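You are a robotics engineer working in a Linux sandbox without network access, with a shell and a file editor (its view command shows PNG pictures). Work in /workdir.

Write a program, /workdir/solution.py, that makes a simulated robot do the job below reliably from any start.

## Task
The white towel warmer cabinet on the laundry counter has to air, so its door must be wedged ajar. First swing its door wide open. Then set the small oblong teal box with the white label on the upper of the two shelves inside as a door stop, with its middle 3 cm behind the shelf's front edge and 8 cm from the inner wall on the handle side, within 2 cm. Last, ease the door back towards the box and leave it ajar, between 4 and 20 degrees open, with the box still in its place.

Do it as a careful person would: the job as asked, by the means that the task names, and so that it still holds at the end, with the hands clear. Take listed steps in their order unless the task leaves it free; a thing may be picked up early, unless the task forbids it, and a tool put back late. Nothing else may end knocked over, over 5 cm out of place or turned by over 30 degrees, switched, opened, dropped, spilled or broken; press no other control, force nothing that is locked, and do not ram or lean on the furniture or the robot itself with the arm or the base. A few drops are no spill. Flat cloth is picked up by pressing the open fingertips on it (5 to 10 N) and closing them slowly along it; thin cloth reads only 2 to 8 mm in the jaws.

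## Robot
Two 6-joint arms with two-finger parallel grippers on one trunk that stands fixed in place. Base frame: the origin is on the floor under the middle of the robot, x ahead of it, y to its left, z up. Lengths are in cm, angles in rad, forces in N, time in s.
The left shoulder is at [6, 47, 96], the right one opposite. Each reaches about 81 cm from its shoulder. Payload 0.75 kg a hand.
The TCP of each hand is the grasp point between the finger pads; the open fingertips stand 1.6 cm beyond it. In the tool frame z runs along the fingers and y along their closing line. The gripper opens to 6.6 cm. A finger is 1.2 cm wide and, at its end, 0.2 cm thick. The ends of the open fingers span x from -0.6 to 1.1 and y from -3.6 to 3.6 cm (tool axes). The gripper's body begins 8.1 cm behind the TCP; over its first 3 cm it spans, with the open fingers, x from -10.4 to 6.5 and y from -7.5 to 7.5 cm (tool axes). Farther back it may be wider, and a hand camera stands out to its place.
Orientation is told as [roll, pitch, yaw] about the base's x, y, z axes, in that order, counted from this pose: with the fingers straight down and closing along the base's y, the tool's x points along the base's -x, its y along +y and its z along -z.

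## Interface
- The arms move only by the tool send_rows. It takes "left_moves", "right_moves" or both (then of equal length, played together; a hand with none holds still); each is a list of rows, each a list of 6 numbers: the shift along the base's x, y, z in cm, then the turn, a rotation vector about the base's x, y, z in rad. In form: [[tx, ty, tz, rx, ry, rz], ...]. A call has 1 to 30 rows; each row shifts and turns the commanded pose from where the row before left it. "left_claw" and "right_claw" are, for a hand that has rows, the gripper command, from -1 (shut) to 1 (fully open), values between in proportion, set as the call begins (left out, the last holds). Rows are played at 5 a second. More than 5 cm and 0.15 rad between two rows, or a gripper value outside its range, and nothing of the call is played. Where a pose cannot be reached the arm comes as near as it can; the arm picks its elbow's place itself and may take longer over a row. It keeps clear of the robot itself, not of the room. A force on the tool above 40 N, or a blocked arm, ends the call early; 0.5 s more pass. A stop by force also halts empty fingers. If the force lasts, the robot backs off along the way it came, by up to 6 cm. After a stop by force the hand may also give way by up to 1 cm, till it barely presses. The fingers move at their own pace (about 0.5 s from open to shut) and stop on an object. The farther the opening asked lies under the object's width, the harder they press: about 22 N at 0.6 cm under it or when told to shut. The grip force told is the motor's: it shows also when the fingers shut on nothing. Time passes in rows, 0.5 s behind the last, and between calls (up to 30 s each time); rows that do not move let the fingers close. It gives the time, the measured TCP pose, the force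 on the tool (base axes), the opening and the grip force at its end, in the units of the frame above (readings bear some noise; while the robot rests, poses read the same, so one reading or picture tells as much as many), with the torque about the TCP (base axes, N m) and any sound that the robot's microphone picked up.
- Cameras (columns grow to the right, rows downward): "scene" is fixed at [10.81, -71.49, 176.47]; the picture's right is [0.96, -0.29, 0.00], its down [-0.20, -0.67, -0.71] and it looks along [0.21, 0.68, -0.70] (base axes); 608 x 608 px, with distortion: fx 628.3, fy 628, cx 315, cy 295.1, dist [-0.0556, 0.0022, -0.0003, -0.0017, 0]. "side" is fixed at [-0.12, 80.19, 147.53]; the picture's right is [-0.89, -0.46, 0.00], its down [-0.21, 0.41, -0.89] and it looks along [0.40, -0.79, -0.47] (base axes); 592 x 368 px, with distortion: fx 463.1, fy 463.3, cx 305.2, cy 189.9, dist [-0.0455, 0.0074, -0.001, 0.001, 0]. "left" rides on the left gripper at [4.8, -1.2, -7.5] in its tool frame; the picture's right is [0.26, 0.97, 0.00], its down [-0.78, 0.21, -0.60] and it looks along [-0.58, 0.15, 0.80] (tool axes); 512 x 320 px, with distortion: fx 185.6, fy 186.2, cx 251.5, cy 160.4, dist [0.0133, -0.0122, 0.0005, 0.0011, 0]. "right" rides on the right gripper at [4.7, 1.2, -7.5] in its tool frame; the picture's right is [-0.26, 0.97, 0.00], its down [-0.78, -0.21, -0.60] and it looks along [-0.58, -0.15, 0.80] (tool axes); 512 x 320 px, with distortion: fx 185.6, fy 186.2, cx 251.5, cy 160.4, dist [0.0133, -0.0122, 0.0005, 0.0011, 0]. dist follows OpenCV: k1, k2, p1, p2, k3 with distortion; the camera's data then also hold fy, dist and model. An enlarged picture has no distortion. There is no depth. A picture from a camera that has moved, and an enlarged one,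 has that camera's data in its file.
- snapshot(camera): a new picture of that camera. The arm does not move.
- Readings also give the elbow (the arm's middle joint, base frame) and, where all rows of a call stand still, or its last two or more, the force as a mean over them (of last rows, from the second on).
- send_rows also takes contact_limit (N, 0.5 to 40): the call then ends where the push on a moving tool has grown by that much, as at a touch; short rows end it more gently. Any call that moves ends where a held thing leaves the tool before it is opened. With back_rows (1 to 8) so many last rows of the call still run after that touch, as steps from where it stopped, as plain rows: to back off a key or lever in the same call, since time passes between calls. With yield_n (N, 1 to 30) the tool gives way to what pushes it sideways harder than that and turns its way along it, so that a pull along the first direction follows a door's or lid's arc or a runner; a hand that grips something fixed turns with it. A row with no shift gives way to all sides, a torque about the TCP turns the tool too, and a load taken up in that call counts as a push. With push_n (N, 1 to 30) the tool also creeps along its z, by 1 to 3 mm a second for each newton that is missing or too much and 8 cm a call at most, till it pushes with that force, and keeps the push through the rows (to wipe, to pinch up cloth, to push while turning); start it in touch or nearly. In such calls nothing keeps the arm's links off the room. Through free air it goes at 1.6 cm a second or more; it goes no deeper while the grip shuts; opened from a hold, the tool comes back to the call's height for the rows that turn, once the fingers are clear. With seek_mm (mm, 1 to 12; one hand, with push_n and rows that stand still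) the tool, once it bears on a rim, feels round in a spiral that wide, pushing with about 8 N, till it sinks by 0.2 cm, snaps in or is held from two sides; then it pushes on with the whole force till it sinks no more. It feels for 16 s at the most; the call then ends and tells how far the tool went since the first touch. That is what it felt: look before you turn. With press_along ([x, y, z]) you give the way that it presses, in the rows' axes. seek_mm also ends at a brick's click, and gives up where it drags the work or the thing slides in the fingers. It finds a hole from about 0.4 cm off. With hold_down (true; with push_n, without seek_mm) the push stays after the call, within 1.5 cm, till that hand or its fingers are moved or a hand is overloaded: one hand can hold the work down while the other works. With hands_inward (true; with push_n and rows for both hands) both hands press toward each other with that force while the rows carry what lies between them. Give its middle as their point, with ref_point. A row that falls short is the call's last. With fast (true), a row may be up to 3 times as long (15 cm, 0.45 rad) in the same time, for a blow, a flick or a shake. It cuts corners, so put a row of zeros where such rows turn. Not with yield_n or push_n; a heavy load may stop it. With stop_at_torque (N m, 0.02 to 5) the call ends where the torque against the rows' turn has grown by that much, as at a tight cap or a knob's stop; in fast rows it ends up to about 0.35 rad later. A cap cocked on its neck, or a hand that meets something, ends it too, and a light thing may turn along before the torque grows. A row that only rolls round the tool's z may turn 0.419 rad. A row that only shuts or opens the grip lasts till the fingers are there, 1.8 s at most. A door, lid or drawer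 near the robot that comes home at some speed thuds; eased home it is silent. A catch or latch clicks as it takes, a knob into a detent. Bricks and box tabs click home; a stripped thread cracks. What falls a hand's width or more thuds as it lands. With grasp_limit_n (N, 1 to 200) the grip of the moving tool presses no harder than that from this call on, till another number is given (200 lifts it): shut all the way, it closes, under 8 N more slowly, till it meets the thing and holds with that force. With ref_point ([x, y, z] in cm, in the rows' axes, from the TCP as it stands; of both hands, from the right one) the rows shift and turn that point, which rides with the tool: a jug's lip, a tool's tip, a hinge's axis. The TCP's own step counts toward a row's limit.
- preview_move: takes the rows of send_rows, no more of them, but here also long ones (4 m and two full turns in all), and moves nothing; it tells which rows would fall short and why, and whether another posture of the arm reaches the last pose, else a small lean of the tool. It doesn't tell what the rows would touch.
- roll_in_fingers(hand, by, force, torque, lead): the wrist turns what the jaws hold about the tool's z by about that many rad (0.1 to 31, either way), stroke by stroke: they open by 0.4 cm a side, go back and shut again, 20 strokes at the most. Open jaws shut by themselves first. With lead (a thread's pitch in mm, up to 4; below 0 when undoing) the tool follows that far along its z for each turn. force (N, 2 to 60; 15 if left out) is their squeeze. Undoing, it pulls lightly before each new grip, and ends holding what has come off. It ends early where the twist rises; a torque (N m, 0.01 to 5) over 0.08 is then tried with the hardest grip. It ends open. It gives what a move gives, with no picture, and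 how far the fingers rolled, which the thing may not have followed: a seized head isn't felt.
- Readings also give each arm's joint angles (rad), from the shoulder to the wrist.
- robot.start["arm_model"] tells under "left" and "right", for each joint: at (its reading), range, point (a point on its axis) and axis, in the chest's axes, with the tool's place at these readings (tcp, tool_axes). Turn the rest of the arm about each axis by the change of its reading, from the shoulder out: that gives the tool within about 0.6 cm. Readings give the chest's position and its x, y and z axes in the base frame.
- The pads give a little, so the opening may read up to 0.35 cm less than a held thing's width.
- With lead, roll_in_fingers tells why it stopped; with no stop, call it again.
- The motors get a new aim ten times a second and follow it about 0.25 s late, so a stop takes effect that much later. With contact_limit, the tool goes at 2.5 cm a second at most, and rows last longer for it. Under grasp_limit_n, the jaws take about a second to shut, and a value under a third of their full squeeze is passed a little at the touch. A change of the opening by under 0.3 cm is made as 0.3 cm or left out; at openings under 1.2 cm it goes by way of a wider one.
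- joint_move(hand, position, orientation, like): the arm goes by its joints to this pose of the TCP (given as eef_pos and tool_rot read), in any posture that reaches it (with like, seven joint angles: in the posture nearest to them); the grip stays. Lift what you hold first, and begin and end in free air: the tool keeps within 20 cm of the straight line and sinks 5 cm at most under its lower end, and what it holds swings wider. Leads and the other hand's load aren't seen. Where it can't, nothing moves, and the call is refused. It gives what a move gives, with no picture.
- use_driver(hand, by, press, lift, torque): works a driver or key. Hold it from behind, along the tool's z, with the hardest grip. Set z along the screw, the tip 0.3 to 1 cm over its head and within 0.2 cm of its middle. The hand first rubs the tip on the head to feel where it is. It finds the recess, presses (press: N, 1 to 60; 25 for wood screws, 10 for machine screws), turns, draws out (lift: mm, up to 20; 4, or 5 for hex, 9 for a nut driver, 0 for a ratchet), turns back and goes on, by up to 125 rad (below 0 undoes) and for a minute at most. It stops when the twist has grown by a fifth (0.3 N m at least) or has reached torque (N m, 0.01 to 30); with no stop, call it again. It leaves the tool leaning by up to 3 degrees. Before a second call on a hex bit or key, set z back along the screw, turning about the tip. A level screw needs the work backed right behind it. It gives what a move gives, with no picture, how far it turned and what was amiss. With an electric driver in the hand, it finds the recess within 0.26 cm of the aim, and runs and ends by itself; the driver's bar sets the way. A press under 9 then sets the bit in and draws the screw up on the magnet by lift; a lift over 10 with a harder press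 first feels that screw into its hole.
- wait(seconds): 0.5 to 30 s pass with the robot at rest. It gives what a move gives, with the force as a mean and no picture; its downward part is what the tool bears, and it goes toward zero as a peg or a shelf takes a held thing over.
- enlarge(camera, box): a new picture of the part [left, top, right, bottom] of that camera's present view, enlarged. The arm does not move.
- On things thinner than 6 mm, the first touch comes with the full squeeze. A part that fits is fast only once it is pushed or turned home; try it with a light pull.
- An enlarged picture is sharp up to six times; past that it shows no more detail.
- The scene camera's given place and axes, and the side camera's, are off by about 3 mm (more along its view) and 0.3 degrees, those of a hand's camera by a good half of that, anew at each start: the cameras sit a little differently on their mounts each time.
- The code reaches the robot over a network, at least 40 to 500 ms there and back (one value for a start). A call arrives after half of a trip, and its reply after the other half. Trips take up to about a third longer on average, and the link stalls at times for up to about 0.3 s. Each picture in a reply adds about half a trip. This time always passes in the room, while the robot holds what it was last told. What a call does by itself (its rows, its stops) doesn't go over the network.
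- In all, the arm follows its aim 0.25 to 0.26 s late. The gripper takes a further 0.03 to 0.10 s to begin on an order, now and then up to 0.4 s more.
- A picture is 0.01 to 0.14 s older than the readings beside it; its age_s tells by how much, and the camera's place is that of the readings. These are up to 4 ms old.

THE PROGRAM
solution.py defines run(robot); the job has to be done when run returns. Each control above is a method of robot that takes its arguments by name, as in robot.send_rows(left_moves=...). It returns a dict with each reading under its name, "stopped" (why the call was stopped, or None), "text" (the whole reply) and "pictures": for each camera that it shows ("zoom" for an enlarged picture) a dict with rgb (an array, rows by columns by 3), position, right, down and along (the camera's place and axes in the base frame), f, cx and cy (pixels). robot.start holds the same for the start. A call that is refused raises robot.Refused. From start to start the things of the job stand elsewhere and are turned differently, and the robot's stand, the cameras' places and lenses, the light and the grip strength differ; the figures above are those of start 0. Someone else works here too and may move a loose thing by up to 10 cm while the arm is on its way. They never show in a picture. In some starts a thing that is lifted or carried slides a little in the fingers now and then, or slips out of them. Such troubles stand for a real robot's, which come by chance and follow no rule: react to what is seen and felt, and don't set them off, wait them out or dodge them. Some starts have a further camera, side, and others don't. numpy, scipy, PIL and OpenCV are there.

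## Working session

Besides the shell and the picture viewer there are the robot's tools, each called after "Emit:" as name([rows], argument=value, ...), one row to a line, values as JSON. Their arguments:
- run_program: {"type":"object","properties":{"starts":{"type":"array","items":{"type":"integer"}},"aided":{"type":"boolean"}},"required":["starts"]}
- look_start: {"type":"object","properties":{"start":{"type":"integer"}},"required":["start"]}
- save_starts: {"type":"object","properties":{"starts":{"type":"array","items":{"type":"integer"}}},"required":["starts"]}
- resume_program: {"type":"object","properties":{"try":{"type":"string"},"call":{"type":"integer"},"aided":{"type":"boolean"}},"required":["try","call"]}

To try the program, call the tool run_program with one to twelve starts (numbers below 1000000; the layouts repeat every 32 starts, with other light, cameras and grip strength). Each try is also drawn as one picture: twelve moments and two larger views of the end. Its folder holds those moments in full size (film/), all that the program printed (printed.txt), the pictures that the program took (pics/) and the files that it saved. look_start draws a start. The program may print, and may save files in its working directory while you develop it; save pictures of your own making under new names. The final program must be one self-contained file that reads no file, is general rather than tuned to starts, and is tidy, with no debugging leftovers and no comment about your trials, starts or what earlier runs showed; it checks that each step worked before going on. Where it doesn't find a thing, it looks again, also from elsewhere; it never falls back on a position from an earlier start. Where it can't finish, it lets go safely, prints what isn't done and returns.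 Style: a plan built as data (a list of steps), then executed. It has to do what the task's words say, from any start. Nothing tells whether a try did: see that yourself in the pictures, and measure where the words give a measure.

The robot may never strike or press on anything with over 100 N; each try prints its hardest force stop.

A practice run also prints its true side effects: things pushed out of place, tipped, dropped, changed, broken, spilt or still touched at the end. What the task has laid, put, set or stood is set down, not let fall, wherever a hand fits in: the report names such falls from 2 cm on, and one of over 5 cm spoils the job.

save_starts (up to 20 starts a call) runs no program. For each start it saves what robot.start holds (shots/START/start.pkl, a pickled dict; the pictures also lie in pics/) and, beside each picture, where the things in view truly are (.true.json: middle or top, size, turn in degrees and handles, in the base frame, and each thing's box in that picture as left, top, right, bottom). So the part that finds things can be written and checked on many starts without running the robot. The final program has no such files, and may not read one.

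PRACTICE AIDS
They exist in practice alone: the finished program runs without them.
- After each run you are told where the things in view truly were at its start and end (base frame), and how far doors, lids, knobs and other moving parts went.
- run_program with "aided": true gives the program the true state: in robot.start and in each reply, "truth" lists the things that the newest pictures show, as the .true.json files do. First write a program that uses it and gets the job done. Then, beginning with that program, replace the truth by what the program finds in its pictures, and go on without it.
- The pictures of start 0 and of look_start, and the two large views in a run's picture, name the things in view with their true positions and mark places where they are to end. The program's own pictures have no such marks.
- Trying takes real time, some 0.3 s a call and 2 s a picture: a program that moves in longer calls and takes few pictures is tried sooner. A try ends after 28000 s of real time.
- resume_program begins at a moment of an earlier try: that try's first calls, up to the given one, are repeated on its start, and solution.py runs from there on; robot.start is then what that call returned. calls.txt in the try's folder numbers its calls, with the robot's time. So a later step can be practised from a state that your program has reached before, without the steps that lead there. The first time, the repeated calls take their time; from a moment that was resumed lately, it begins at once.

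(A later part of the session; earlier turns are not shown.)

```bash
                print('   #%d t%.0f'%(s.n,o['time_s']),h[0],len(k[h+'_moves']),np.round(o[h+'_eef_pos'],1),'F',np.round(o[h+'_wrist_force']).astype(int),'w',o[h+'_grip_width'],o[h+'_gripper_force'],np.round(np.delete(o[h+'_joint angles'],2),1),ex or '')
            if n=='snapshot':
                s.log.append(dict(n=s.n,cam=k['camera'],reading={a:b for a,b in o.items() if a not in('pictures','text','truth')},pic=dict(o['pictures'][k['camera']],rgb=cv2.imencode('.png',o['pictures'][k['camera']]['rgb'])[1]),truth=dict(s.truth),fits=[]))
            return o
        return f
def _wrap(name,after):
    f=globals()[name]
    def g(*a,**k):
        r=f(*a,**k);after(r,*a,**k);return r
    globals()[name]=g
_run=run
def run(robot):
    spy=Spy(robot);J=[];depth=[0]
    init=Job.__init__
    def init2(s,r): init(s,r);J.append(s)
    Job.__init__=init2
    def tbox():
        b=spy.truth.get('slide box');return b and (b['centre'],b['yaw'],b['tilt'])
    def a_tool(r,view,tool,cab,angle,*a):
        c=change(tool,r[0]);print('  look #%d'%spy.n,c[:3].round(2),(c[3:]/DEG).round(1),'merit %.0f'%r[1])
        spy.log[-1]['fits'].append(('cab',r[0]@inv(tool)@view.frame,cab,angle,r[1]))
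    def a_box(r,views,*a,**k):
        if len(a)>4: return
        print('  box #%d'%spy.n,r[0][:3,3].round(2),'yaw %.1f pitch %.1f'%(yaw_of(r[0])/DEG,-np.arcsin(r[0][2,0])/DEG),'merit %.0f'%r[1],tbox())
        spy.log[-1]['fits'].append(('box',views[0].frame,r[0],0,r[1]))
    def a_sbox(r,views,*a):
        print('  search box #%d'%spy.n,r[0] is not None and (r[0][:3,3].round(2),round(yaw_of(r[0])/DEG),round(np.arcsin(r[0][2,0])/DEG)),'merit %.0f'%r[1],tbox())
        if r[0] is not None:
            for e,v in zip(spy.log[-len(views):],views): e['fits'].append(('box',v.frame,r[0],0,r[1]))
    def a_door(r,views,cab,ex):
        print('  door #%d %.1f lead %.0f expected %.1f true'%(spy.n,r[0]/DEG,r[1],ex/DEG),spy.truth.get('towel warmer door',{}).get('now'))
        for e,v in zip(spy.log[-len(views):],views): e['fits'].append(('cab',v.frame,cab,r[0],r[1]))
    _wrap('fit_tool',a_tool);_wrap('fit_box',a_box);_wrap('search_box',a_sbox);_wrap('fit_door',a_door)
    _wrap('search_cabinet',lambda r,*a:print('  cabinet',r[0][:2].round(2),round(r[0][3]/DEG,2),'merit %.0f lead %.0f'%r[1:],spy.truth.get('towel warmer door',{}).get('pivot')))
    _wrap('plan_push',lambda r,*a:print('  plan push %.1f'%r[0],r[1],r[2][:3],(r[2][3:]/DEG).round(),'%.0f'%(r[3]/DEG)))
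    _wrap('plan_pick',lambda r,*a:print('  plan pick %.1f'%r[0],r[1],r[3][:3,3],'dip %.0f'%(np.arctan2(-r[3][2,2],r[3][0,2])/DEG)))
    try: _run(spy)
    finally:
        pickle.dump(spy.log,open('log.pkl','wb'))
        print('END',{h:((a.offsets/DEG).round(1),(a.shoulder-a.mount).round(1)) for h,a in J[0].arms.items()},'cpu %.0f'%time.process_time())
E
cat > mklib.sh <<'E'
cd /workdir; cat src/a_head.py src/b_geom.py src/c_arm.py src/d_plan.py src/e_see.py src/f_rig.py src/g_job.py > lib.py
E
cat > mkdev.sh <<'E'
cd /workdir; sh mklib.sh; cat lib.py src/x_dev.py > solution.py
E
sh mklib.sh; cat > t9.py <<'E'
from vis import *
import time
np.set_printoptions(suppress=True,linewidth=200)
for i in (0,8,26,1):
    s,T=dev.load(i);piv=np.array(T['towel warmer door']['pivot']);piv[2]=0;cab=pose(piv);g=Rig(FakeRobot(s))
    bl=room_blocks(cab,(BODY,CLUTTER));print('start',i,piv)
    A=np.linspace(0,60,14)*DEG;P=plan_pull(g.arms,cab,A,bl);print(' pull',[(round(a/DEG),round(p[0],1),p[1][0]) for a,p in zip(A,P)])
    for a in (22,30,40,50,60): r=plan_push(g.arms,cab,a*DEG,WIDE,bl);print('  push from',a,round(r[0],1),r[1],round(r[3]/DEG))
    gr,_=box_grasps()
    for h in HANDS: print(' shelf',h,[(x[0,3],round(np.arctan2(-x[2,2],x[0,2])/DEG),round(m,1)) for x,m in zip(gr,plan_set_down(g.arms[h],cab,WIDE,gr,True)[0]) if m>0])
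    for (u,v,yaw) in ((-15,-46,0),(-15,-58,0),(-6,-50,0),(-20,-40,0),(-12,-35,45),(-12,-35,90),(-12,-35,-45),(-5,-31,0),(-5,-31,60),(-3,-31,90)):
        t=time.time();m,h,b,x=plan_pick(g.arms,cab,WIDE,cab@pose((u,v,83.75),rot(2,yaw*DEG)));print('  pick',(u,v,yaw),round(m,1),h,x[0,3],round(np.arctan2(-x[2,2],x[0,2])/DEG),'%.1fs'%(time.time()-t))
    m,h,b,x=plan_pick(g.arms,cab,WIDE,cab@pose((-8,-33,86.5),aim(.3,0)));print('  standing',round(m,1),h,x[0,3],round(np.arctan2(-x[2,2],x[0,2])/DEG))
    for pl,d in ((BOX_GOAL+(-23,0,6),38),((-24,-42,104),68),((-24,-22,104),68),((-24,-62,104),68),((-18,-28,108),45)):
        m,h,tl=plan_look(g.arms,cab,pl,d*DEG,bl+door_blocks(cab,WIDE));print('  look',pl,round(m,1),h,round(yaw_of(tl@pose(turn=rot(1,-np.pi/2)))/DEG))
E
python3 t9.py 2>&1 | sed 's/np.float64//g'
```

```text
start 0 [59.9 44.8  0. ]
 pull [(0, (4.7), 'l'), (5, (4.7), 'l'), (9, (4.7), 'l'), (14, (4.7), 'l'), (18, (4.7), 'l'), (23, (4.3), 'l'), (28, (3.5), 'l'), (32, (3.3), 'l'), (37, (3.6), 'l'), (42, (3.6), 'l'), (46, (3.2), 'l'), (51, (3.2), 'l'), (55, (3.2), 'l'), (60, (3.2), 'l')]
  push from 22 3.2 right 56
  push from 30 4.5 right 56
  push from 40 4.0 right 59
  push from 50 3.0 left 96
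  push from 60 3.5 left 96
 shelf left [((-3.0), 25, (2.6)), ((-3.0), 30, (2.5)), ((-3.0), 35, (2.1)), ((-3.0), 40, (1.5)), ((-3.0), 45, (1.1)), ((-2.2), 25, (2.2)), ((-2.2), 30, (2.1)), ((-2.2), 35, (1.5)), ((-2.2), 40, (1.1)), ((0.0), 35, (0.3))]
 shelf right []
  pick (-15, -46, 0) 2.5 left -3.0 30 0.1s
  pick (-15, -58, 0) 2.9 right 0.0 40 0.3s
  pick (-6, -50, 0) 2.9 right 0.0 40 0.2s
  pick (-20, -40, 0) 2.5 left -3.0 30 0.1s
  pick (-12, -35, 45) 2.6 left 0.0 45 0.3s
  pick (-12, -35, 90) 2.4 right -2.2 40 0.2s
  pick (-12, -35, -45) 3.9 left 0.0 60 0.2s
  pick (-5, -31, 0) 2.1 left -3.0 35 0.1s
  pick (-5, -31, 60) 1.3 right -3.0 35 0.2s
  pick (-3, -31, 90) -0.9 left 0.0 75 0.2s
  standing 2.5 left -3.0 30
  look [-16.1  -30.8  109.55] 3.0 left 0
  look (-24, -42, 104) 3.0 left 0
  look (-24, -22, 104) 3.0 left 0
  look (-24, -62, 104) 3.0 right 0
  look (-18, -28, 108) 3.0 left 0
start 8 [64.9 44.8  0. ]
 pull [(0, (4.7), 'l'), (5, (4.7), 'l'), (9, (4.7), 'l'), (14, (4.7), 'l'), (18, (4.2), 'l'), (23, (3.4), 'l'), (28, (3.6), 'l'), (32, (3.2), 'l'), (37, (3.5), 'l'), (42, (3.6), 'l'), (46, (3.0), 'l'), (51, (3.0), 'l'), (55, (3.0), 'l'), (60, (3.0), 'l')]
  push from 22 2.6 right 62
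  push from 30 3.6 right 50
  push from 40 4.0 right 52
  push from 50 3.3 left 96
  push from 60 3.8 left 96
 shelf left [((-3.0), 25, (2.6)), ((-3.0), 30, (2.5)), ((-3.0), 35, (1.5)), ((-2.2), 25, (2.2)), ((-2.2), 30, (1.4)), ((-2.2), 35, (0.9))]
 shelf right []
  pick (-15, -46, 0) 2.5 left -3.0 30 0.1s
  pick (-15, -58, 0) 2.9 right 0.0 40 0.2s
  pick (-6, -50, 0) 2.9 right 0.0 40 0.2s
  pick (-20, -40, 0) 2.5 left -3.0 30 0.1s
  pick (-12, -35, 45) 2.6 right -2.2 45 0.2s
  pick (-12, -35, 90) 2.7 left 0.0 60 0.2s
  pick (-12, -35, -45) 2.7 left 0.0 60 0.2s
  pick (-5, -31, 0) 1.5 left -3.0 35 0.1s
  pick (-5, -31, 60) -1.1 left -3.0 30 0.2s
  pick (-3, -31, 90) -1.3 left -2.2 60 0.2s
  standing 2.5 left -3.0 30
  look [-16.1  -30.8  109.55] 3.0 left 0
  look (-24, -42, 104) 3.0 left 0
  look (-24, -22, 104) 3.0 left 0
  look (-24, -62, 104) 3.0 right 0
  look (-18, -28, 108) 3.0 left 0
start 26 [59.9 19.8  0. ]
 pull [(0, (4.7), 'r'), (5, (4.7), 'r'), (9, (4.7), 'r'), (14, (4.7), 'r'), (18, (4.7), 'r'), (23, (4.7), 'r'), (28, (4.7), 'r'), (32, (4.2), 'r'), (37, (3.6), 'r'), (42, (3.1), 'r'), (46, (3.4), 'r'), (51, (2.9), 'r'), (55, (2.1), 'r'), (60, (1.0), 'r')]
  push from 22 2.7 right 96
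  push from 30 3.8 right 96
  push from 40 4.0 right 96
  push from 50 4.0 right 96
  push from 60 4.0 right 96
 shelf left []
 shelf right [((-3.0), 25, (2.6)), ((-3.0), 30, (2.5)), ((-3.0), 35, (2.1)), ((-3.0), 40, (1.4)), ((-3.0), 45, (0.4)), ((-2.2), 25, (2.2)), ((-2.2), 30, (2.1)), ((-2.2), 35, (1.5)), ((-2.2), 40, (0.4)), ((0.0), 35, (0.2))]
  pick (-15, -46, 0) 2.4 right -3.0 30 0.1s
  pick (-15, -58, 0) 1.4 right -3.0 40 0.1s
  pick (-6, -50, 0) 2.1 right -3.0 35 0.1s
  pick (-20, -40, 0) 2.5 right -3.0 30 0.1s
  pick (-12, -35, 45) 1.2 right -2.2 35 0.1s
  pick (-12, -35, 90) 2.1 right -3.0 35 0.1s
  pick (-12, -35, -45) 2.1 right -3.0 35 0.1s
  pick (-5, -31, 0) 2.1 right -3.0 35 0.1s
  pick (-5, -31, 60) 2.1 right -3.0 35 0.1s
  pick (-3, -31, 90) -0.6 right -3.0 120 0.2s
  standing 2.5 right -3.0 30
  look [-16.1  -30.8  109.55] 3.0 right 0
  look (-24, -42, 104) 3.0 right 0
  look (-24, -22, 104) 3.0 right 0
  look (-24, -62, 104) 3.0 right 0
  look (-18, -28, 108) 3.0 right 0
start 1 [64.9 14.8  0. ]
 pull [(0, (4.4), 'r'), (5, (4.4), 'r'), (9, (4.4), 'r'), (14, (4.4), 'r'), (18, (4.4), 'r'), (23, (4.4), 'r'), (28, (4.4), 'r'), (32, (4.4), 'r'), (37, (4.3), 'r'), (42, (3.1), 'r'), (46, (3.1), 'r'), (51, (3.4), 'r'), (55, (2.8), 'r'), (60, (2.4), 'r')]
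  push from 22 2.6 right 96
  push from 30 3.7 right 96
  push from 40 3.9 right 96
  push from 50 4.0 right 96
  push from 60 4.0 right 96
 shelf left []
 shelf right [((-3.0), 25, (2.6)), ((-3.0), 30, (2.5)), ((-3.0), 35, (2.1)), ((-3.0), 40, (0.9)), ((-2.2), 25, (2.2)), ((-2.2), 30, (2.1)), ((-2.2), 35, (0.6))]
  pick (-15, -46, 0) 2.1 right -3.0 35 0.1s
  pick (-15, -58, 0) 5.6 right 0.0 75 0.2s
  pick (-6, -50, 0) 2.1 right -3.0 35 0.1s
  pick (-20, -40, 0) 2.5 right -3.0 30 0.1s
  pick (-12, -35, 45) 2.1 right -3.0 35 0.1s
  pick (-12, -35, 90) 2.1 right -3.0 35 0.1s
  pick (-12, -35, -45) 2.1 right -3.0 35 0.1s
  pick (-5, -31, 0) 2.1 right -3.0 35 0.1s
  pick (-5, -31, 60) 2.1 right -3.0 35 0.1s
  pick (-3, -31, 90) -1.4 right 0.0 60 0.2s
  standing 2.1 right -3.0 35
  look [-16.1  -30.8  109.55] 3.0 right 0
  look (-24, -42, 104) 3.0 right 0
  look (-24, -22, 104) 3.0 right 0
  look (-24, -62, 104) 3.0 right 0
  look (-18, -28, 108) 3.0 right 0
```

```bash
cd /workdir && ls . src && cat mklib.sh mkdev.sh && cat src/a_head.py src/b_geom.py src/c_arm.py
```

```text
.:
build.sh
dev.py
lib.py
mkdev.sh
mklib.sh
mont.py
o1.py
o2.py
o3.py
o4.py
o5.py
o6.py
o7.py
o8.py
pics
pr.sh
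runs
shots
showlog.py
solution.py
src
start0
summ.py
t1.py
t2.py
t3.py
t4.py
t5.py
t6.py
t7.py
t8.py
t9.py
v
vis.py

src:
a_head.py
b_geom.py
c_arm.py
d_plan.py
e_see.py
f_rig.py
g_job.py
x_dev.py
x_exp.py
cd /workdir; cat src/a_head.py src/b_geom.py src/c_arm.py src/d_plan.py src/e_see.py src/f_rig.py src/g_job.py > lib.py
cd /workdir; sh mklib.sh; cat lib.py src/x_dev.py > solution.py
"""Wedges the towel warmer's door ajar with the teal box.

Lengths are in cm and angles in rad. The cabinet's frame has its origin on the floor under
the door's hinge, x into the cabinet, y towards the hinge side and z up.
"""
import itertools
from collections import namedtuple

import cv2
import numpy as np
from scipy.optimize import least_squares
from scipy.spatial.transform import Rotation

DEG = np.pi / 180
HANDS = ("left", "right")
OTHER = {"left": "right", "right": "left"}

# The cabinet's shape and what stands round it, as (low corner, high corner) in its frame.
DOOR = ((0.0, -41.8, 87.1), (2.6, 0.2, 114.9))
BODY = ((3.3, -41.8, 86.9), (30.9, 0.3, 114.9))
PLINTH = ((1.5, -41.3, 82.2), (29.5, -0.3, 86.9))
MOUTH = ((-38.8, 89.7), (-2.8, 112.1))
RIM = ((-40.4, 87.9), (-1.2, 113.9))
SHELF_FRONT, SHELF_Z = 3.9, 100.8
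SHELF = ((SHELF_FRONT, MOUTH[0][0], SHELF_Z - 1.2), (28.0, MOUTH[1][0], SHELF_Z))
HANDLE = np.array([-4.0, -38.3, 101.0])
COUNTER_Z = 81.0
COUNTER = ((-23.5, -200.0, 0.0), (35.0, 4.3, COUNTER_Z))
WALLS = (((-31.5, 7.7, 0.0), (200.0, 25.0, 250.0)),
         ((34.5, -200.0, 0.0), (200.0, 25.0, 250.0)),
         ((-200.0, 7.7, 0.0), (-105.0, 25.0, 250.0)),
         ((-5.0, 25.0, 0.0), (200.0, 150.0, 250.0)),
         ((0.0, -200.0, 150.0), (35.0, 7.7, 250.0)))
BOX_SIZE = np.array([11.0, 5.6, 5.5])
BOX = (-BOX_SIZE / 2, BOX_SIZE / 2)

# What the task asks for: the box's middle in the cabinet's frame, and the door's angles.
BOX_GOAL = np.array([SHELF_FRONT + 3.0, MOUTH[0][0] + 8.0, SHELF_Z + BOX_SIZE[2] / 2])
WIDE, AJAR = 96 * DEG, 11 * DEG


# ---------------------------------------------------------------- geometry

def options(*values):
    """All combinations of the values, one array for each kind."""
    return np.array(list(itertools.product(*values)), float).T


def rot(axis, angle):
    """Rotation matrices about the axis 0, 1 or 2, for one angle or an array of them."""
    angle = np.asarray(angle, float)
    i, j = (axis + 1) % 3, (axis + 2) % 3
    m = np.zeros(angle.shape + (3, 3))
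    m[..., axis, axis] = 1
    m[..., i, i] = m[..., j, j] = np.cos(angle)
    m[..., j, i] = np.sin(angle)
    m[..., i, j] = -np.sin(angle)
    return m


def pose(place=(0, 0, 0), turn=np.eye(3)):
    """4 x 4 poses from places and rotation matrices."""
    place, turn = np.asarray(place, float), np.asarray(turn, float)
    m = np.zeros(np.broadcast_shapes(place.shape[:-1], turn.shape[:-2]) + (4, 4))
    m[..., :3, :3], m[..., :3, 3], m[..., 3, 3] = turn, place, 1
    return m


def apply(frame, points):
    return np.asarray(points, float) @ np.swapaxes(frame[..., :3, :3], -1, -2) + (
        frame[..., None, :3, 3] if frame.ndim > 2 else frame[:3, 3])


def inv(frame):
    return np.linalg.inv(frame)


def shifted(frame, shift):
    """The pose moved along the base's axes."""
    return pose(shift) @ frame


def backed(tool, distance):
    """The tool's pose drawn back along its fingers."""
    return tool @ pose((0, 0, -distance))


def moved(frame, parameters):
    """The pose shifted and then turned about its own origin, by rows of six numbers."""
    turn = Rotation.from_rotvec(parameters[..., 3:6]).as_matrix()
    return pose(frame[:3, 3] + parameters[..., :3], turn @ frame[:3, :3])


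def change(a, b):
    """The six numbers that move pose a to pose b."""
    turn = Rotation.from_matrix(b[..., :3, :3] @ np.swapaxes(a[..., :3, :3], -1, -2))
    return np.concatenate([b[..., :3, 3] - a[..., :3, 3], turn.as_rotvec()], -1)


def yaw_of(frame):
    return np.arctan2(frame[..., 1, 0], frame[..., 0, 0])


def wrap(angle):
    return (angle + np.pi) % (2 * np.pi) - np.pi


def aim(heading, dip, roll=0.0):
    """Tool axes with the fingers pointing along a heading and dipping below the level."""
    return rot(2, heading) @ rot(1, np.pi / 2 + np.asarray(dip)) @ rot(2, roll)


def line(a, b, count):
    return moved(a, np.outer(np.linspace(0, 1, count), change(a, b)))


def door_frame(cabinet, angle):
    return cabinet @ pose(turn=rot(2, -np.asarray(angle)))


def box_distance(points, frame, corners):
    """Signed distance of points from a block that is given by two corners in a frame."""
    low, high = np.asarray(corners, float)
    d = np.abs(apply(inv(frame), points) - (low + high) / 2) - (high - low) / 2
    return np.linalg.norm(np.maximum(d, 0), axis=-1) + np.minimum(d.max(-1), 0)


# ---------------------------------------------------------------- the arms' model

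UPPER_ARM = np.array([6.0, 0.0, 30.0])
FOREARM, HAND_LENGTH, JAW_OPEN = 30.0, 20.0, 6.6
JOINT_LOW = np.array([-2.9, -1.65, 0.42, -2.85, 0.2, -2.85])
JOINT_HIGH = np.array([2.9, 1.15, 2.95, 2.85, 2.1, 2.85])
ROBOT_BLOCKS = (((-25.0, -66.0, 0.0), (22.0, 66.0, 84.0)), ((-24.0, -9.0, 0.0), (0.0, 9.0, 200.0)))

# Balls (x, y, z, radius) that cover the upper arm, the forearm and the hand.
UPPER_BALLS = [(0, y, 3, 3.2) for y in (-2.7, 2.7)] + [(0, 0, z, 3) for z in range(8, 27, 3)] + [
    (x, y, 30, 3) for x in (0.5, 6) for y in (-3, 3)]
FORE_BALLS = [(0, y, 3, 3) for y in (-2.5, 2.5)] + [(0, 0, z, 3) for z in (8, 11, 14, 18)] + [
    (0, y, z, 3) for z in (22, 26, 30) for y in (-2, 2)]
PALM_BALLS = [(-1, 0, -16, 4), (-1, 0, -12, 4), (-6, 0, -12, 2.2), (-8.6, -1, -11.3, 2.5),
              (-8.6, 1, -11.3, 2.5), (4.8, -1, -8, 1.9), (4.8, 1, -8, 1.9)] + [
    (-0.3, y, -9.5, 2.6) for y in (-5.6, -2.8, 0, 2.8, 5.6)]
FINGER_BALLS = [(-0.9, 1.9, -5.8, 1.9), (0.9, 1.9, -5.8, 1.9), (0, 1.4, -3.3, 1.5),
                (0.1, 1.0, -1.6, 1.1), (0.2, 0.6, -0.2, 0.8), (0.25, 0.15, 1.15, 0.5)]
FINGERS = slice(-2 * len(FINGER_BALLS), None)


class Arm:
    """Kinematics of one arm. Both arms' joints count in the right arm's senses."""

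    def __init__(self, hand, start):
        model = start["arm_model"][hand]
        self.hand = hand
        self.mount = self.shoulder = np.add(model["point"][1], start["chest position"])
        sense = np.sign(model["axis"][0][2])
        self.senses = np.array([sense, 1, 1, sense, 1, sense])
        self.offsets, self.sightings, self.load = np.zeros(6), [], []

    def joints(self, reading):
        return np.delete(reading[self.hand + "_joint angles"], 2) * self.senses + self.offsets

    def calibrate(self, q, tool, weight):
        """Learns how the joints lie off their readings, from where the tool was seen to be at q."""
        self.sightings = [(r, t, 0.85 * w) for r, t, w in self.sightings] + [(q - self.offsets, tool, weight)]
        reads, tools, weights = map(np.array, zip(*self.sightings))
        likely = np.r_[np.array([1.5, 1, 1.2, 4, 2.5, 2.5]) * DEG, 0.5, 0.5, 0.5]

        def misfit(x):
            model = shifted(self.links(reads + x[:6])[2], self.mount + x[6:] - self.shoulder)
            return np.r_[(change(model, tools) * np.outer(weights, [4, 4, 4, 130, 130, 130])).ravel(), x / likely]

        x = least_squares(misfit, np.zeros(9), x_scale=likely, loss="soft_l1").x
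        self.offsets, self.shoulder = x[:6], self.mount + x[6:]

    def links(self, q):
        """Poses of the upper arm, the forearm and the tool."""
        q = np.moveaxis(np.asarray(q), -1, 0)
        upper = pose(self.shoulder, rot(2, q[0]) @ rot(1, q[1]))
        fore = upper @ pose(UPPER_ARM, rot(1, q[2]))
        wrist = fore @ pose((0, 0, FOREARM), rot(2, q[3]) @ rot(1, q[4]) @ rot(2, q[5]))
        return upper, fore, wrist @ pose((0, 0, HAND_LENGTH))

    def solve(self, tool):
        """Joint angles for tool poses, and their room to the limits (below 0: out of reach)."""
        w = tool[..., :3, 3] - HAND_LENGTH * tool[..., :3, 2] - self.shoulder
        out, span = np.hypot(w[..., 0], w[..., 1]), np.linalg.norm(w, axis=-1)
        length, lean = np.linalg.norm(UPPER_ARM), np.arctan2(UPPER_ARM[0], UPPER_ARM[2])
        bend = np.arccos(np.clip((span ** 2 - length ** 2 - FOREARM ** 2) / (2 * length * FOREARM), -1, 1))
        waist = np.arctan2(w[..., 1], w[..., 0])
        lift = np.arctan2(out, w[..., 2]) - lean - np.arctan2(
            FOREARM * np.sin(bend), length + FOREARM * np.cos(bend))
        m = np.swapaxes(rot(2, waist) @ rot(1, lift + bend + lean), -1, -2) @ tool[..., :3, :3]
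        q = np.stack([waist, lift, bend + lean, np.arctan2(m[..., 1, 2], m[..., 0, 2]),
                      np.arccos(np.clip(m[..., 2, 2], -1, 1)), np.arctan2(m[..., 2, 1], -m[..., 2, 0])], -1)
        return q, self.room(q)

    def room(self, q):
        wrist = apply(self.links(q)[1], [(0, 0, FOREARM)]).reshape(np.shape(q)[:-1] + (3,)) - self.shoulder
        out = wrist[..., 0] * np.cos(q[..., 0]) + wrist[..., 1] * np.sin(q[..., 0])
        return np.minimum(np.minimum(q - JOINT_LOW, JOINT_HIGH - q).min(-1), (out - 4) / 20)

    def balls(self, q, opening):
        """Middles and radii of the balls that cover the arm, for an array of postures."""
        fingers = [(x, s * (y + opening / 2), z, r) for s in (-1, 1) for x, y, z, r in FINGER_BALLS]
        parts = [np.array(p, float) for p in (UPPER_BALLS, FORE_BALLS, PALM_BALLS + self.load + fingers)]
        middles = [apply(f, p[:, :3]) for f, p in zip(self.links(np.atleast_2d(q)), parts)]
        return np.concatenate(middles, 1), np.concatenate([p[:, 3] for p in parts])

    def blocks(self, q):
        """The arm as an obstacle to the other one."""
        return list(zip(self.links(q), (((-3, -6, 0), (9, 6, 33)), ((-3, -5, 0), (3, 5, 33)),
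                                        ((-11, -8, -20), (6.5, 8, 1.6)))))

    def gaps(self, q, opening, blocks):
        """Each ball's distance from the blocks and from the robot itself."""
        middles, radii = self.balls(q, opening)
        gap = np.min([box_distance(middles, *block) for block in blocks], 0) - radii
        hand = slice(len(UPPER_BALLS) + len(FORE_BALLS), None)
        upper = self.links(np.atleast_2d(q))[0]
        own = np.minimum(box_distance(middles[:, hand], upper, ((-2, -3, 0), (2, 3, 30))),
                         box_distance(middles[:, hand], pose(self.shoulder), ((-7, -7, -15), (7, 7, 4))))
        gap[:, hand] = np.minimum(gap[:, hand], own - radii[hand])
        return gap


def find_route(start, goal, slack, rng):
    """Joint postures from start to goal along which slack(postures) stays at 0 or more."""
    weight = np.array([1.0, 1.0, 0.8, 0.35, 0.45, 0.25])

    def span(a, b):
        return np.linalg.norm((b - a) * weight, axis=-1)

    def walk(a, b):
        return np.linspace(a, b, int(span(a, b) / 0.025) + 2)

    def free(a, b):
        return slack(walk(a, b)).min() >= 0

    def grow(tree, target, reach):
        nodes, parents = tree
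        near = int(np.argmin(span(np.array(nodes), target)))
        share = min(1.0, reach / max(span(nodes[near], target), 1e-9))
        steps = walk(nodes[near], nodes[near] + share * (target - nodes[near]))
        blocked = np.flatnonzero(slack(steps) < 0)
        last = blocked[0] - 1 if len(blocked) else len(steps) - 1
        if last > 0:
            nodes.append(steps[last])
            parents.append(near)
        return last > 0, share == 1.0 and not len(blocked)

    def branch(tree):
        nodes, parents = tree
        index, chain = len(nodes) - 1, []
        while index >= 0:
            chain.append(nodes[index])
            index = parents[index]
        return chain

    if free(start, goal):
        return np.array([start, goal])
    trees = ([start], [-1]), ([goal], [-1])
    for turn in range(4000):
        own, other = trees[turn % 2], trees[1 - turn % 2]
        target = rng.uniform(JOINT_LOW, JOINT_HIGH)
        if turn % 8 < 6:
            centre = start + rng.uniform() * (goal - start)
            target = np.clip(centre + rng.normal(0, 0.6, 6), JOINT_LOW, JOINT_HIGH)
        if grow(own, target, 0.5)[0] and grow(other, own[0][-1], np.inf)[1]:
            break
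    else:
        return None
    route = np.array(branch(trees[0])[::-1] + branch(trees[1])[1:])
    for _ in range(150):
        along = np.r_[0, np.cumsum(span(route[:-1], route[1:]))]
        cut = np.sort(rng.uniform(-0.1, 1.1, 2).clip(0, 1)) * along[-1]
        a, b = np.array([np.interp(cut, along, joint) for joint in route.T]).T
        if ((along > cut[0]) & (along < cut[1])).any() and free(a, b):
            route = np.vstack([route[along < cut[0]], a, b, route[along > cut[1]]])
    return route
```

```bash
cd /workdir && cat src/d_plan.py
```

```text
# ---------------------------------------------------------------- choosing poses

HANDLE_BLOCK = ((-4.6, -39.0, 95.0), (0.0, -37.6, 107.0))
CLUTTER = (COUNTER[0], (*COUNTER[1][:2], COUNTER_Z + 6))
CASING = ((BODY[0], (BODY[1][0], MOUTH[0][0], BODY[1][2])), ((BODY[0][0], MOUTH[1][0], BODY[0][2]), BODY[1]),
          ((*BODY[0][:2], MOUTH[1][1]), BODY[1]))
SILL = (BODY[0], (*BODY[1][:2], MOUTH[0][1]))
LEAD_IN = 7 * DEG
SAFE, GOOD = 1.2, 3.0


def room_blocks(cabinet, solids=(BODY, COUNTER)):
    """What the arms keep clear of, as (frame, corners)."""
    return [(cabinet, c) for c in (*solids, PLINTH, *WALLS)] + [(np.eye(4), c) for c in ROBOT_BLOCKS]


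def door_blocks(cabinet, angle):
    return [(door_frame(cabinet, angle), c) for c in (DOOR, HANDLE_BLOCK)]


def rate(arm, tools, opening, blocks, touched=()):
    """Margin of tool poses: the lesser of their clearance and their room in the joints, in cm.

    The fingers may come near the blocks in touched. Also gives the joint angles.
    """
    q, room = arm.solve(tools)
    margin = np.where(room > 0, SAFE + 10 * room, 10 * room)
    reached = room > 0
    if reached.any():
        gap = arm.gaps(q[reached], opening, blocks).min(1)
        middles, radii = arm.balls(q[reached], opening)
        for block in touched:
            gap = np.minimum(gap, (box_distance(middles, *block) - radii)[:, :FINGERS.start].min(1))
        margin[reached] = np.minimum(margin[reached], gap)
    return margin, q


def rate_stages(arm, stages):
    """Margins [stage, candidate] of moves through stages (tools, opening, blocks, touched)."""
    margins, postures = zip(*(rate(arm, *stage) for stage in stages))
    margins = np.array(margins)
    margins[1:][np.abs(np.diff(postures, axis=0)).max(-1) > 2.0] = -1
    return margins


def handle_grasps():
    """Tool poses on the handle in the door's frame, and a penalty for the slanting ones."""
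    heading, dip = options(np.arange(-30, 51, 10) * DEG, np.arange(20, 56, 5) * DEG)
    return pose(HANDLE + (0.2, 0, 0), aim(heading, dip)), np.abs(heading) + np.abs(dip - 30 * DEG)


def plan_pull(arms, cabinet, angles, blocks):
    """For each of the angles the best (margin, hand, grasp) to pull the door there by its handle."""
    grasps, penalty = handle_grasps()
    best = [(-np.inf, None, None)] * len(angles)
    for hand, arm in arms.items():
        near = backed(grasps, 7)
        stages = [(door_frame(cabinet, a) @ grasps, 1.0, blocks, door_blocks(cabinet, a)) for a in angles]
        held = np.minimum.accumulate(rate_stages(arm, stages))
        away = np.array([rate(arm, door_frame(cabinet, a) @ near, JAW_OPEN,
                              blocks + door_blocks(cabinet, a))[0] for a in angles])
        for k, margin in enumerate(np.minimum(held, np.minimum(away, away[0]))):
            n = np.argmax(np.minimum(margin, GOOD) - 0.5 * penalty)
            if margin[n] > best[k][0]:
                best[k] = (margin[n], hand, grasps[n])
    return best


def push_styles():
    """Ways to hold the shut fingers against the door: radius, height, follow, slant, dip, roll."""
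    return options((27, 33, 39), (99, 111.5), (0, 0.6), np.arange(-75, 76, 25) * DEG,
                   np.array([15, 35, 55, 75, 90]) * DEG, np.array([-90, 0, 90]) * DEG).T


def push_poses(arm, cabinet, angle, styles, opening_it):
    """Tool poses in which the shut fingers just touch the door's inner or outer face."""
    radius, height, follow, slant, dip, roll = styles.T
    door = door_frame(cabinet, angle)
    side, face = (1, DOOR[1][0]) if opening_it else (-1, DOOR[0][0])
    place = apply(door, np.stack([np.full_like(radius, face), -radius, height], 1))
    bearing = np.arctan2(*(place - arm.shoulder).T[1::-1])
    halfway = apply(door_frame(cabinet, 55 * DEG), HANDLE) - arm.shoulder
    with_door = np.arctan2(halfway[1], halfway[0]) + 55 * DEG - angle
    turn = aim(bearing + follow * wrap(with_door - bearing) + slant, dip, roll)
    fingers = np.array([(x, s * y, z, r) for s in (-1, 1) for x, y, z, r in FINGER_BALLS])
    tools = pose(place + 6 * side * door[:3, 0], turn)
    for _ in range(4):
        gap = (box_distance(apply(tools, fingers[:, :3]), door, DOOR) - fingers[:, 3]).min(1)
        tools[:, :3, 3] -= side * gap[:, None] * door[:3, 0]
    return tools


def rate_pushes(arm, cabinet, angles, opening_it, blocks):
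    """Margins [angle, style] while pushing, and where the hand waits just off the door."""
    styles = push_styles()
    lead = -LEAD_IN if opening_it else LEAD_IN
    stages, off = [], []
    for angle in angles:
        door, handle = door_blocks(cabinet, angle)
        tools = push_poses(arm, cabinet, angle, styles, opening_it)
        stages.append((tools, 0.0, blocks + [handle], [door]))
        tools = push_poses(arm, cabinet, angle + lead, styles, opening_it)
        off.append(rate(arm, tools, 0.0, blocks + [door, handle])[0])
    return rate_stages(arm, stages), np.array(off)


def plan_push(arms, cabinet, start, goal, blocks):
    """The best (margin, hand, style, angle) for a push from start to goal, or for its first part."""
    angles = np.linspace(start, goal, int(abs(goal - start) / (7 * DEG)) + 2)
    styles = push_styles()
    rated = {hand: rate_pushes(arm, cabinet, angles, goal > start, blocks) for hand, arm in arms.items()}

    def best(first, last):
        found = []
        for hand, (on, off) in rated.items():
            margin = np.minimum(on[first:last + 1].min(0), np.minimum(off[first], off[last]))
            n = np.argmax(np.minimum(margin, GOOD + 1) + 0.2 * on[first:last + 1].mean(0).clip(max=6))
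            found.append((margin[n], hand, styles[n], angles[last]))
        return max(found, key=lambda f: f[0])

    last = len(angles) - 1
    whole = best(0, last)
    parts = [(min(best(0, k)[0], best(k, last)[0]), k) for k in range(1, last)]
    if whole[0] >= GOOD - 0.5 or not parts or whole[0] >= max(parts)[0] - 0.5:
        return whole
    return best(0, max(parts)[1])


def plan_rest(arm, q, blocks, wanted):
    """A folded tool pose near the posture q that keeps the wanted distance from the blocks, or the most."""
    postures = options(np.arange(-120, 121, 15) * DEG, (-1.0, -0.65, -0.3), (1.0, 1.4, 1.8, 2.2),
                       [0], (1.2, 1.8), [0]).T
    postures = postures[arm.room(postures) > 0.05]
    gap = np.minimum(arm.gaps(postures, JAW_OPEN, blocks).min(1), wanted)
    return arm.links(postures[np.argmax(gap - 0.7 * np.linalg.norm(postures - q, axis=1))])[2]


def plan_look(arms, cabinet, place, dip, blocks):
    """The best (margin, hand, tool) to look towards the cabinet's front from about a place."""
    heading, up, ahead = options(np.arange(-30, 31, 15) * DEG, (0, 3), (-3, 0, 3))
    tools = cabinet @ pose(place + np.stack([ahead, 0 * up, up], 1), aim(heading, dip))
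    penalty = np.abs(heading) + 0.03 * (np.abs(ahead) + up)
    margins = {hand: np.minimum(rate(arm, tools, JAW_OPEN, blocks)[0], GOOD) - penalty for hand, arm in arms.items()}
    hand = max(margins, key=lambda h: margins[h].max())
    return margins[hand].max(), hand, tools[margins[hand].argmax()]


def box_grasps():
    """Tool poses on the box in its frame, and a penalty for the less handy ones."""
    along, dip = options((-3.0, -2.2, 0.0, 2.2), np.array([25, 30, 35, 40, 45, 60, 75, 90, 105, 120]) * DEG)
    grasps = pose(np.outer(along, (1, 0, 0)) + (0, 0, 0.6), aim(0, dip))
    palm = np.array(PALM_BALLS)
    free = (box_distance(apply(grasps, palm[:, :3]), np.eye(4), BOX) - palm[:, 3]).min(1) > 1.5
    return grasps[free], (0.03 * np.abs(along) + 0.3 * np.abs(dip - 35 * DEG))[free]


def way_out(cabinet, box):
    """The shifts that take the box from where it rests into free air."""
    depth, _, height = apply(inv(cabinet), box[:3, 3])
    if height < MOUTH[0][1]:
        return [np.array([0, 0, 4.0])]
    return [np.array([0, 0, 1.8]), cabinet[:3, :3] @ (-6.5 - depth, 0, 1.8)]


def rate_handling(arm, cabinet, angle, box, grasps):
    """Margins for taking the box from a pose, or for leaving it there, with each of the grasps."""
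    tools = box @ grasps
    blocks = room_blocks(cabinet, CASING) + door_blocks(cabinet, angle)
    floors = [(cabinet, c) for c in (COUNTER, SILL, SHELF)]
    stages = [backed(tools, 9), tools] + [shifted(tools, shift) for shift in way_out(cabinet, box)]
    return rate_stages(arm, [(stage, JAW_OPEN, blocks, floors) for stage in stages]).min(0)


def resting_poses(cabinet, on_shelf):
    """Box poses at the goal, or on the counter for a new grasp; the straight ones first."""
    places = [BOX_GOAL] if on_shelf else [(-14, y, COUNTER_Z + BOX_SIZE[2] / 2) for y in (-44, -36, -28)]
    return [cabinet @ pose(place, rot(2, (yaw + flip) * DEG))
            for yaw in (0, -10, 10) for place in places for flip in (0, 180)]


def plan_set_down(arm, cabinet, angle, grasps, on_shelf):
    """For each grasp the best margin for leaving the box on the shelf or the counter, and the box's pose."""
    boxes = np.array(resting_poses(cabinet, on_shelf))
    margins = np.array([rate_handling(arm, cabinet, angle, box, grasps) for box in boxes])
    best = np.argmax(np.minimum(margins, 2.0) - 0.3 * np.linspace(0, 1, len(boxes))[:, None], 0)
    return margins[best, np.arange(len(grasps))], boxes[best]


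def plan_pick(arms, cabinet, angle, box):
    """The best (margin, hand, box, grasp), with the box's frame turned to suit the grasp.

    A grasp that also serves on the shelf comes first, then one that can lay the box down better.
    """
    grasps, penalty = box_grasps()
    turns = [pose(turn=rot(2, flip) @ rot(0, roll)) for flip, roll in options((0, np.pi), np.arange(4) * np.pi / 2).T]
    for on_shelf in (True, False):
        found = []
        for hand, arm in arms.items():
            leaving = plan_set_down(arm, cabinet, angle, grasps, on_shelf)[0]
            for turn in turns:
                margin = np.minimum(rate_handling(arm, cabinet, angle, box @ turn, grasps), leaving)
                merit = np.minimum(margin, 2.2) - penalty
                found.append((merit.max(), margin[merit.argmax()], hand, box @ turn, grasps[merit.argmax()]))
        best = max(found, key=lambda f: f[0])[1:]
        if best[0] >= SAFE:
            break
    return best
```

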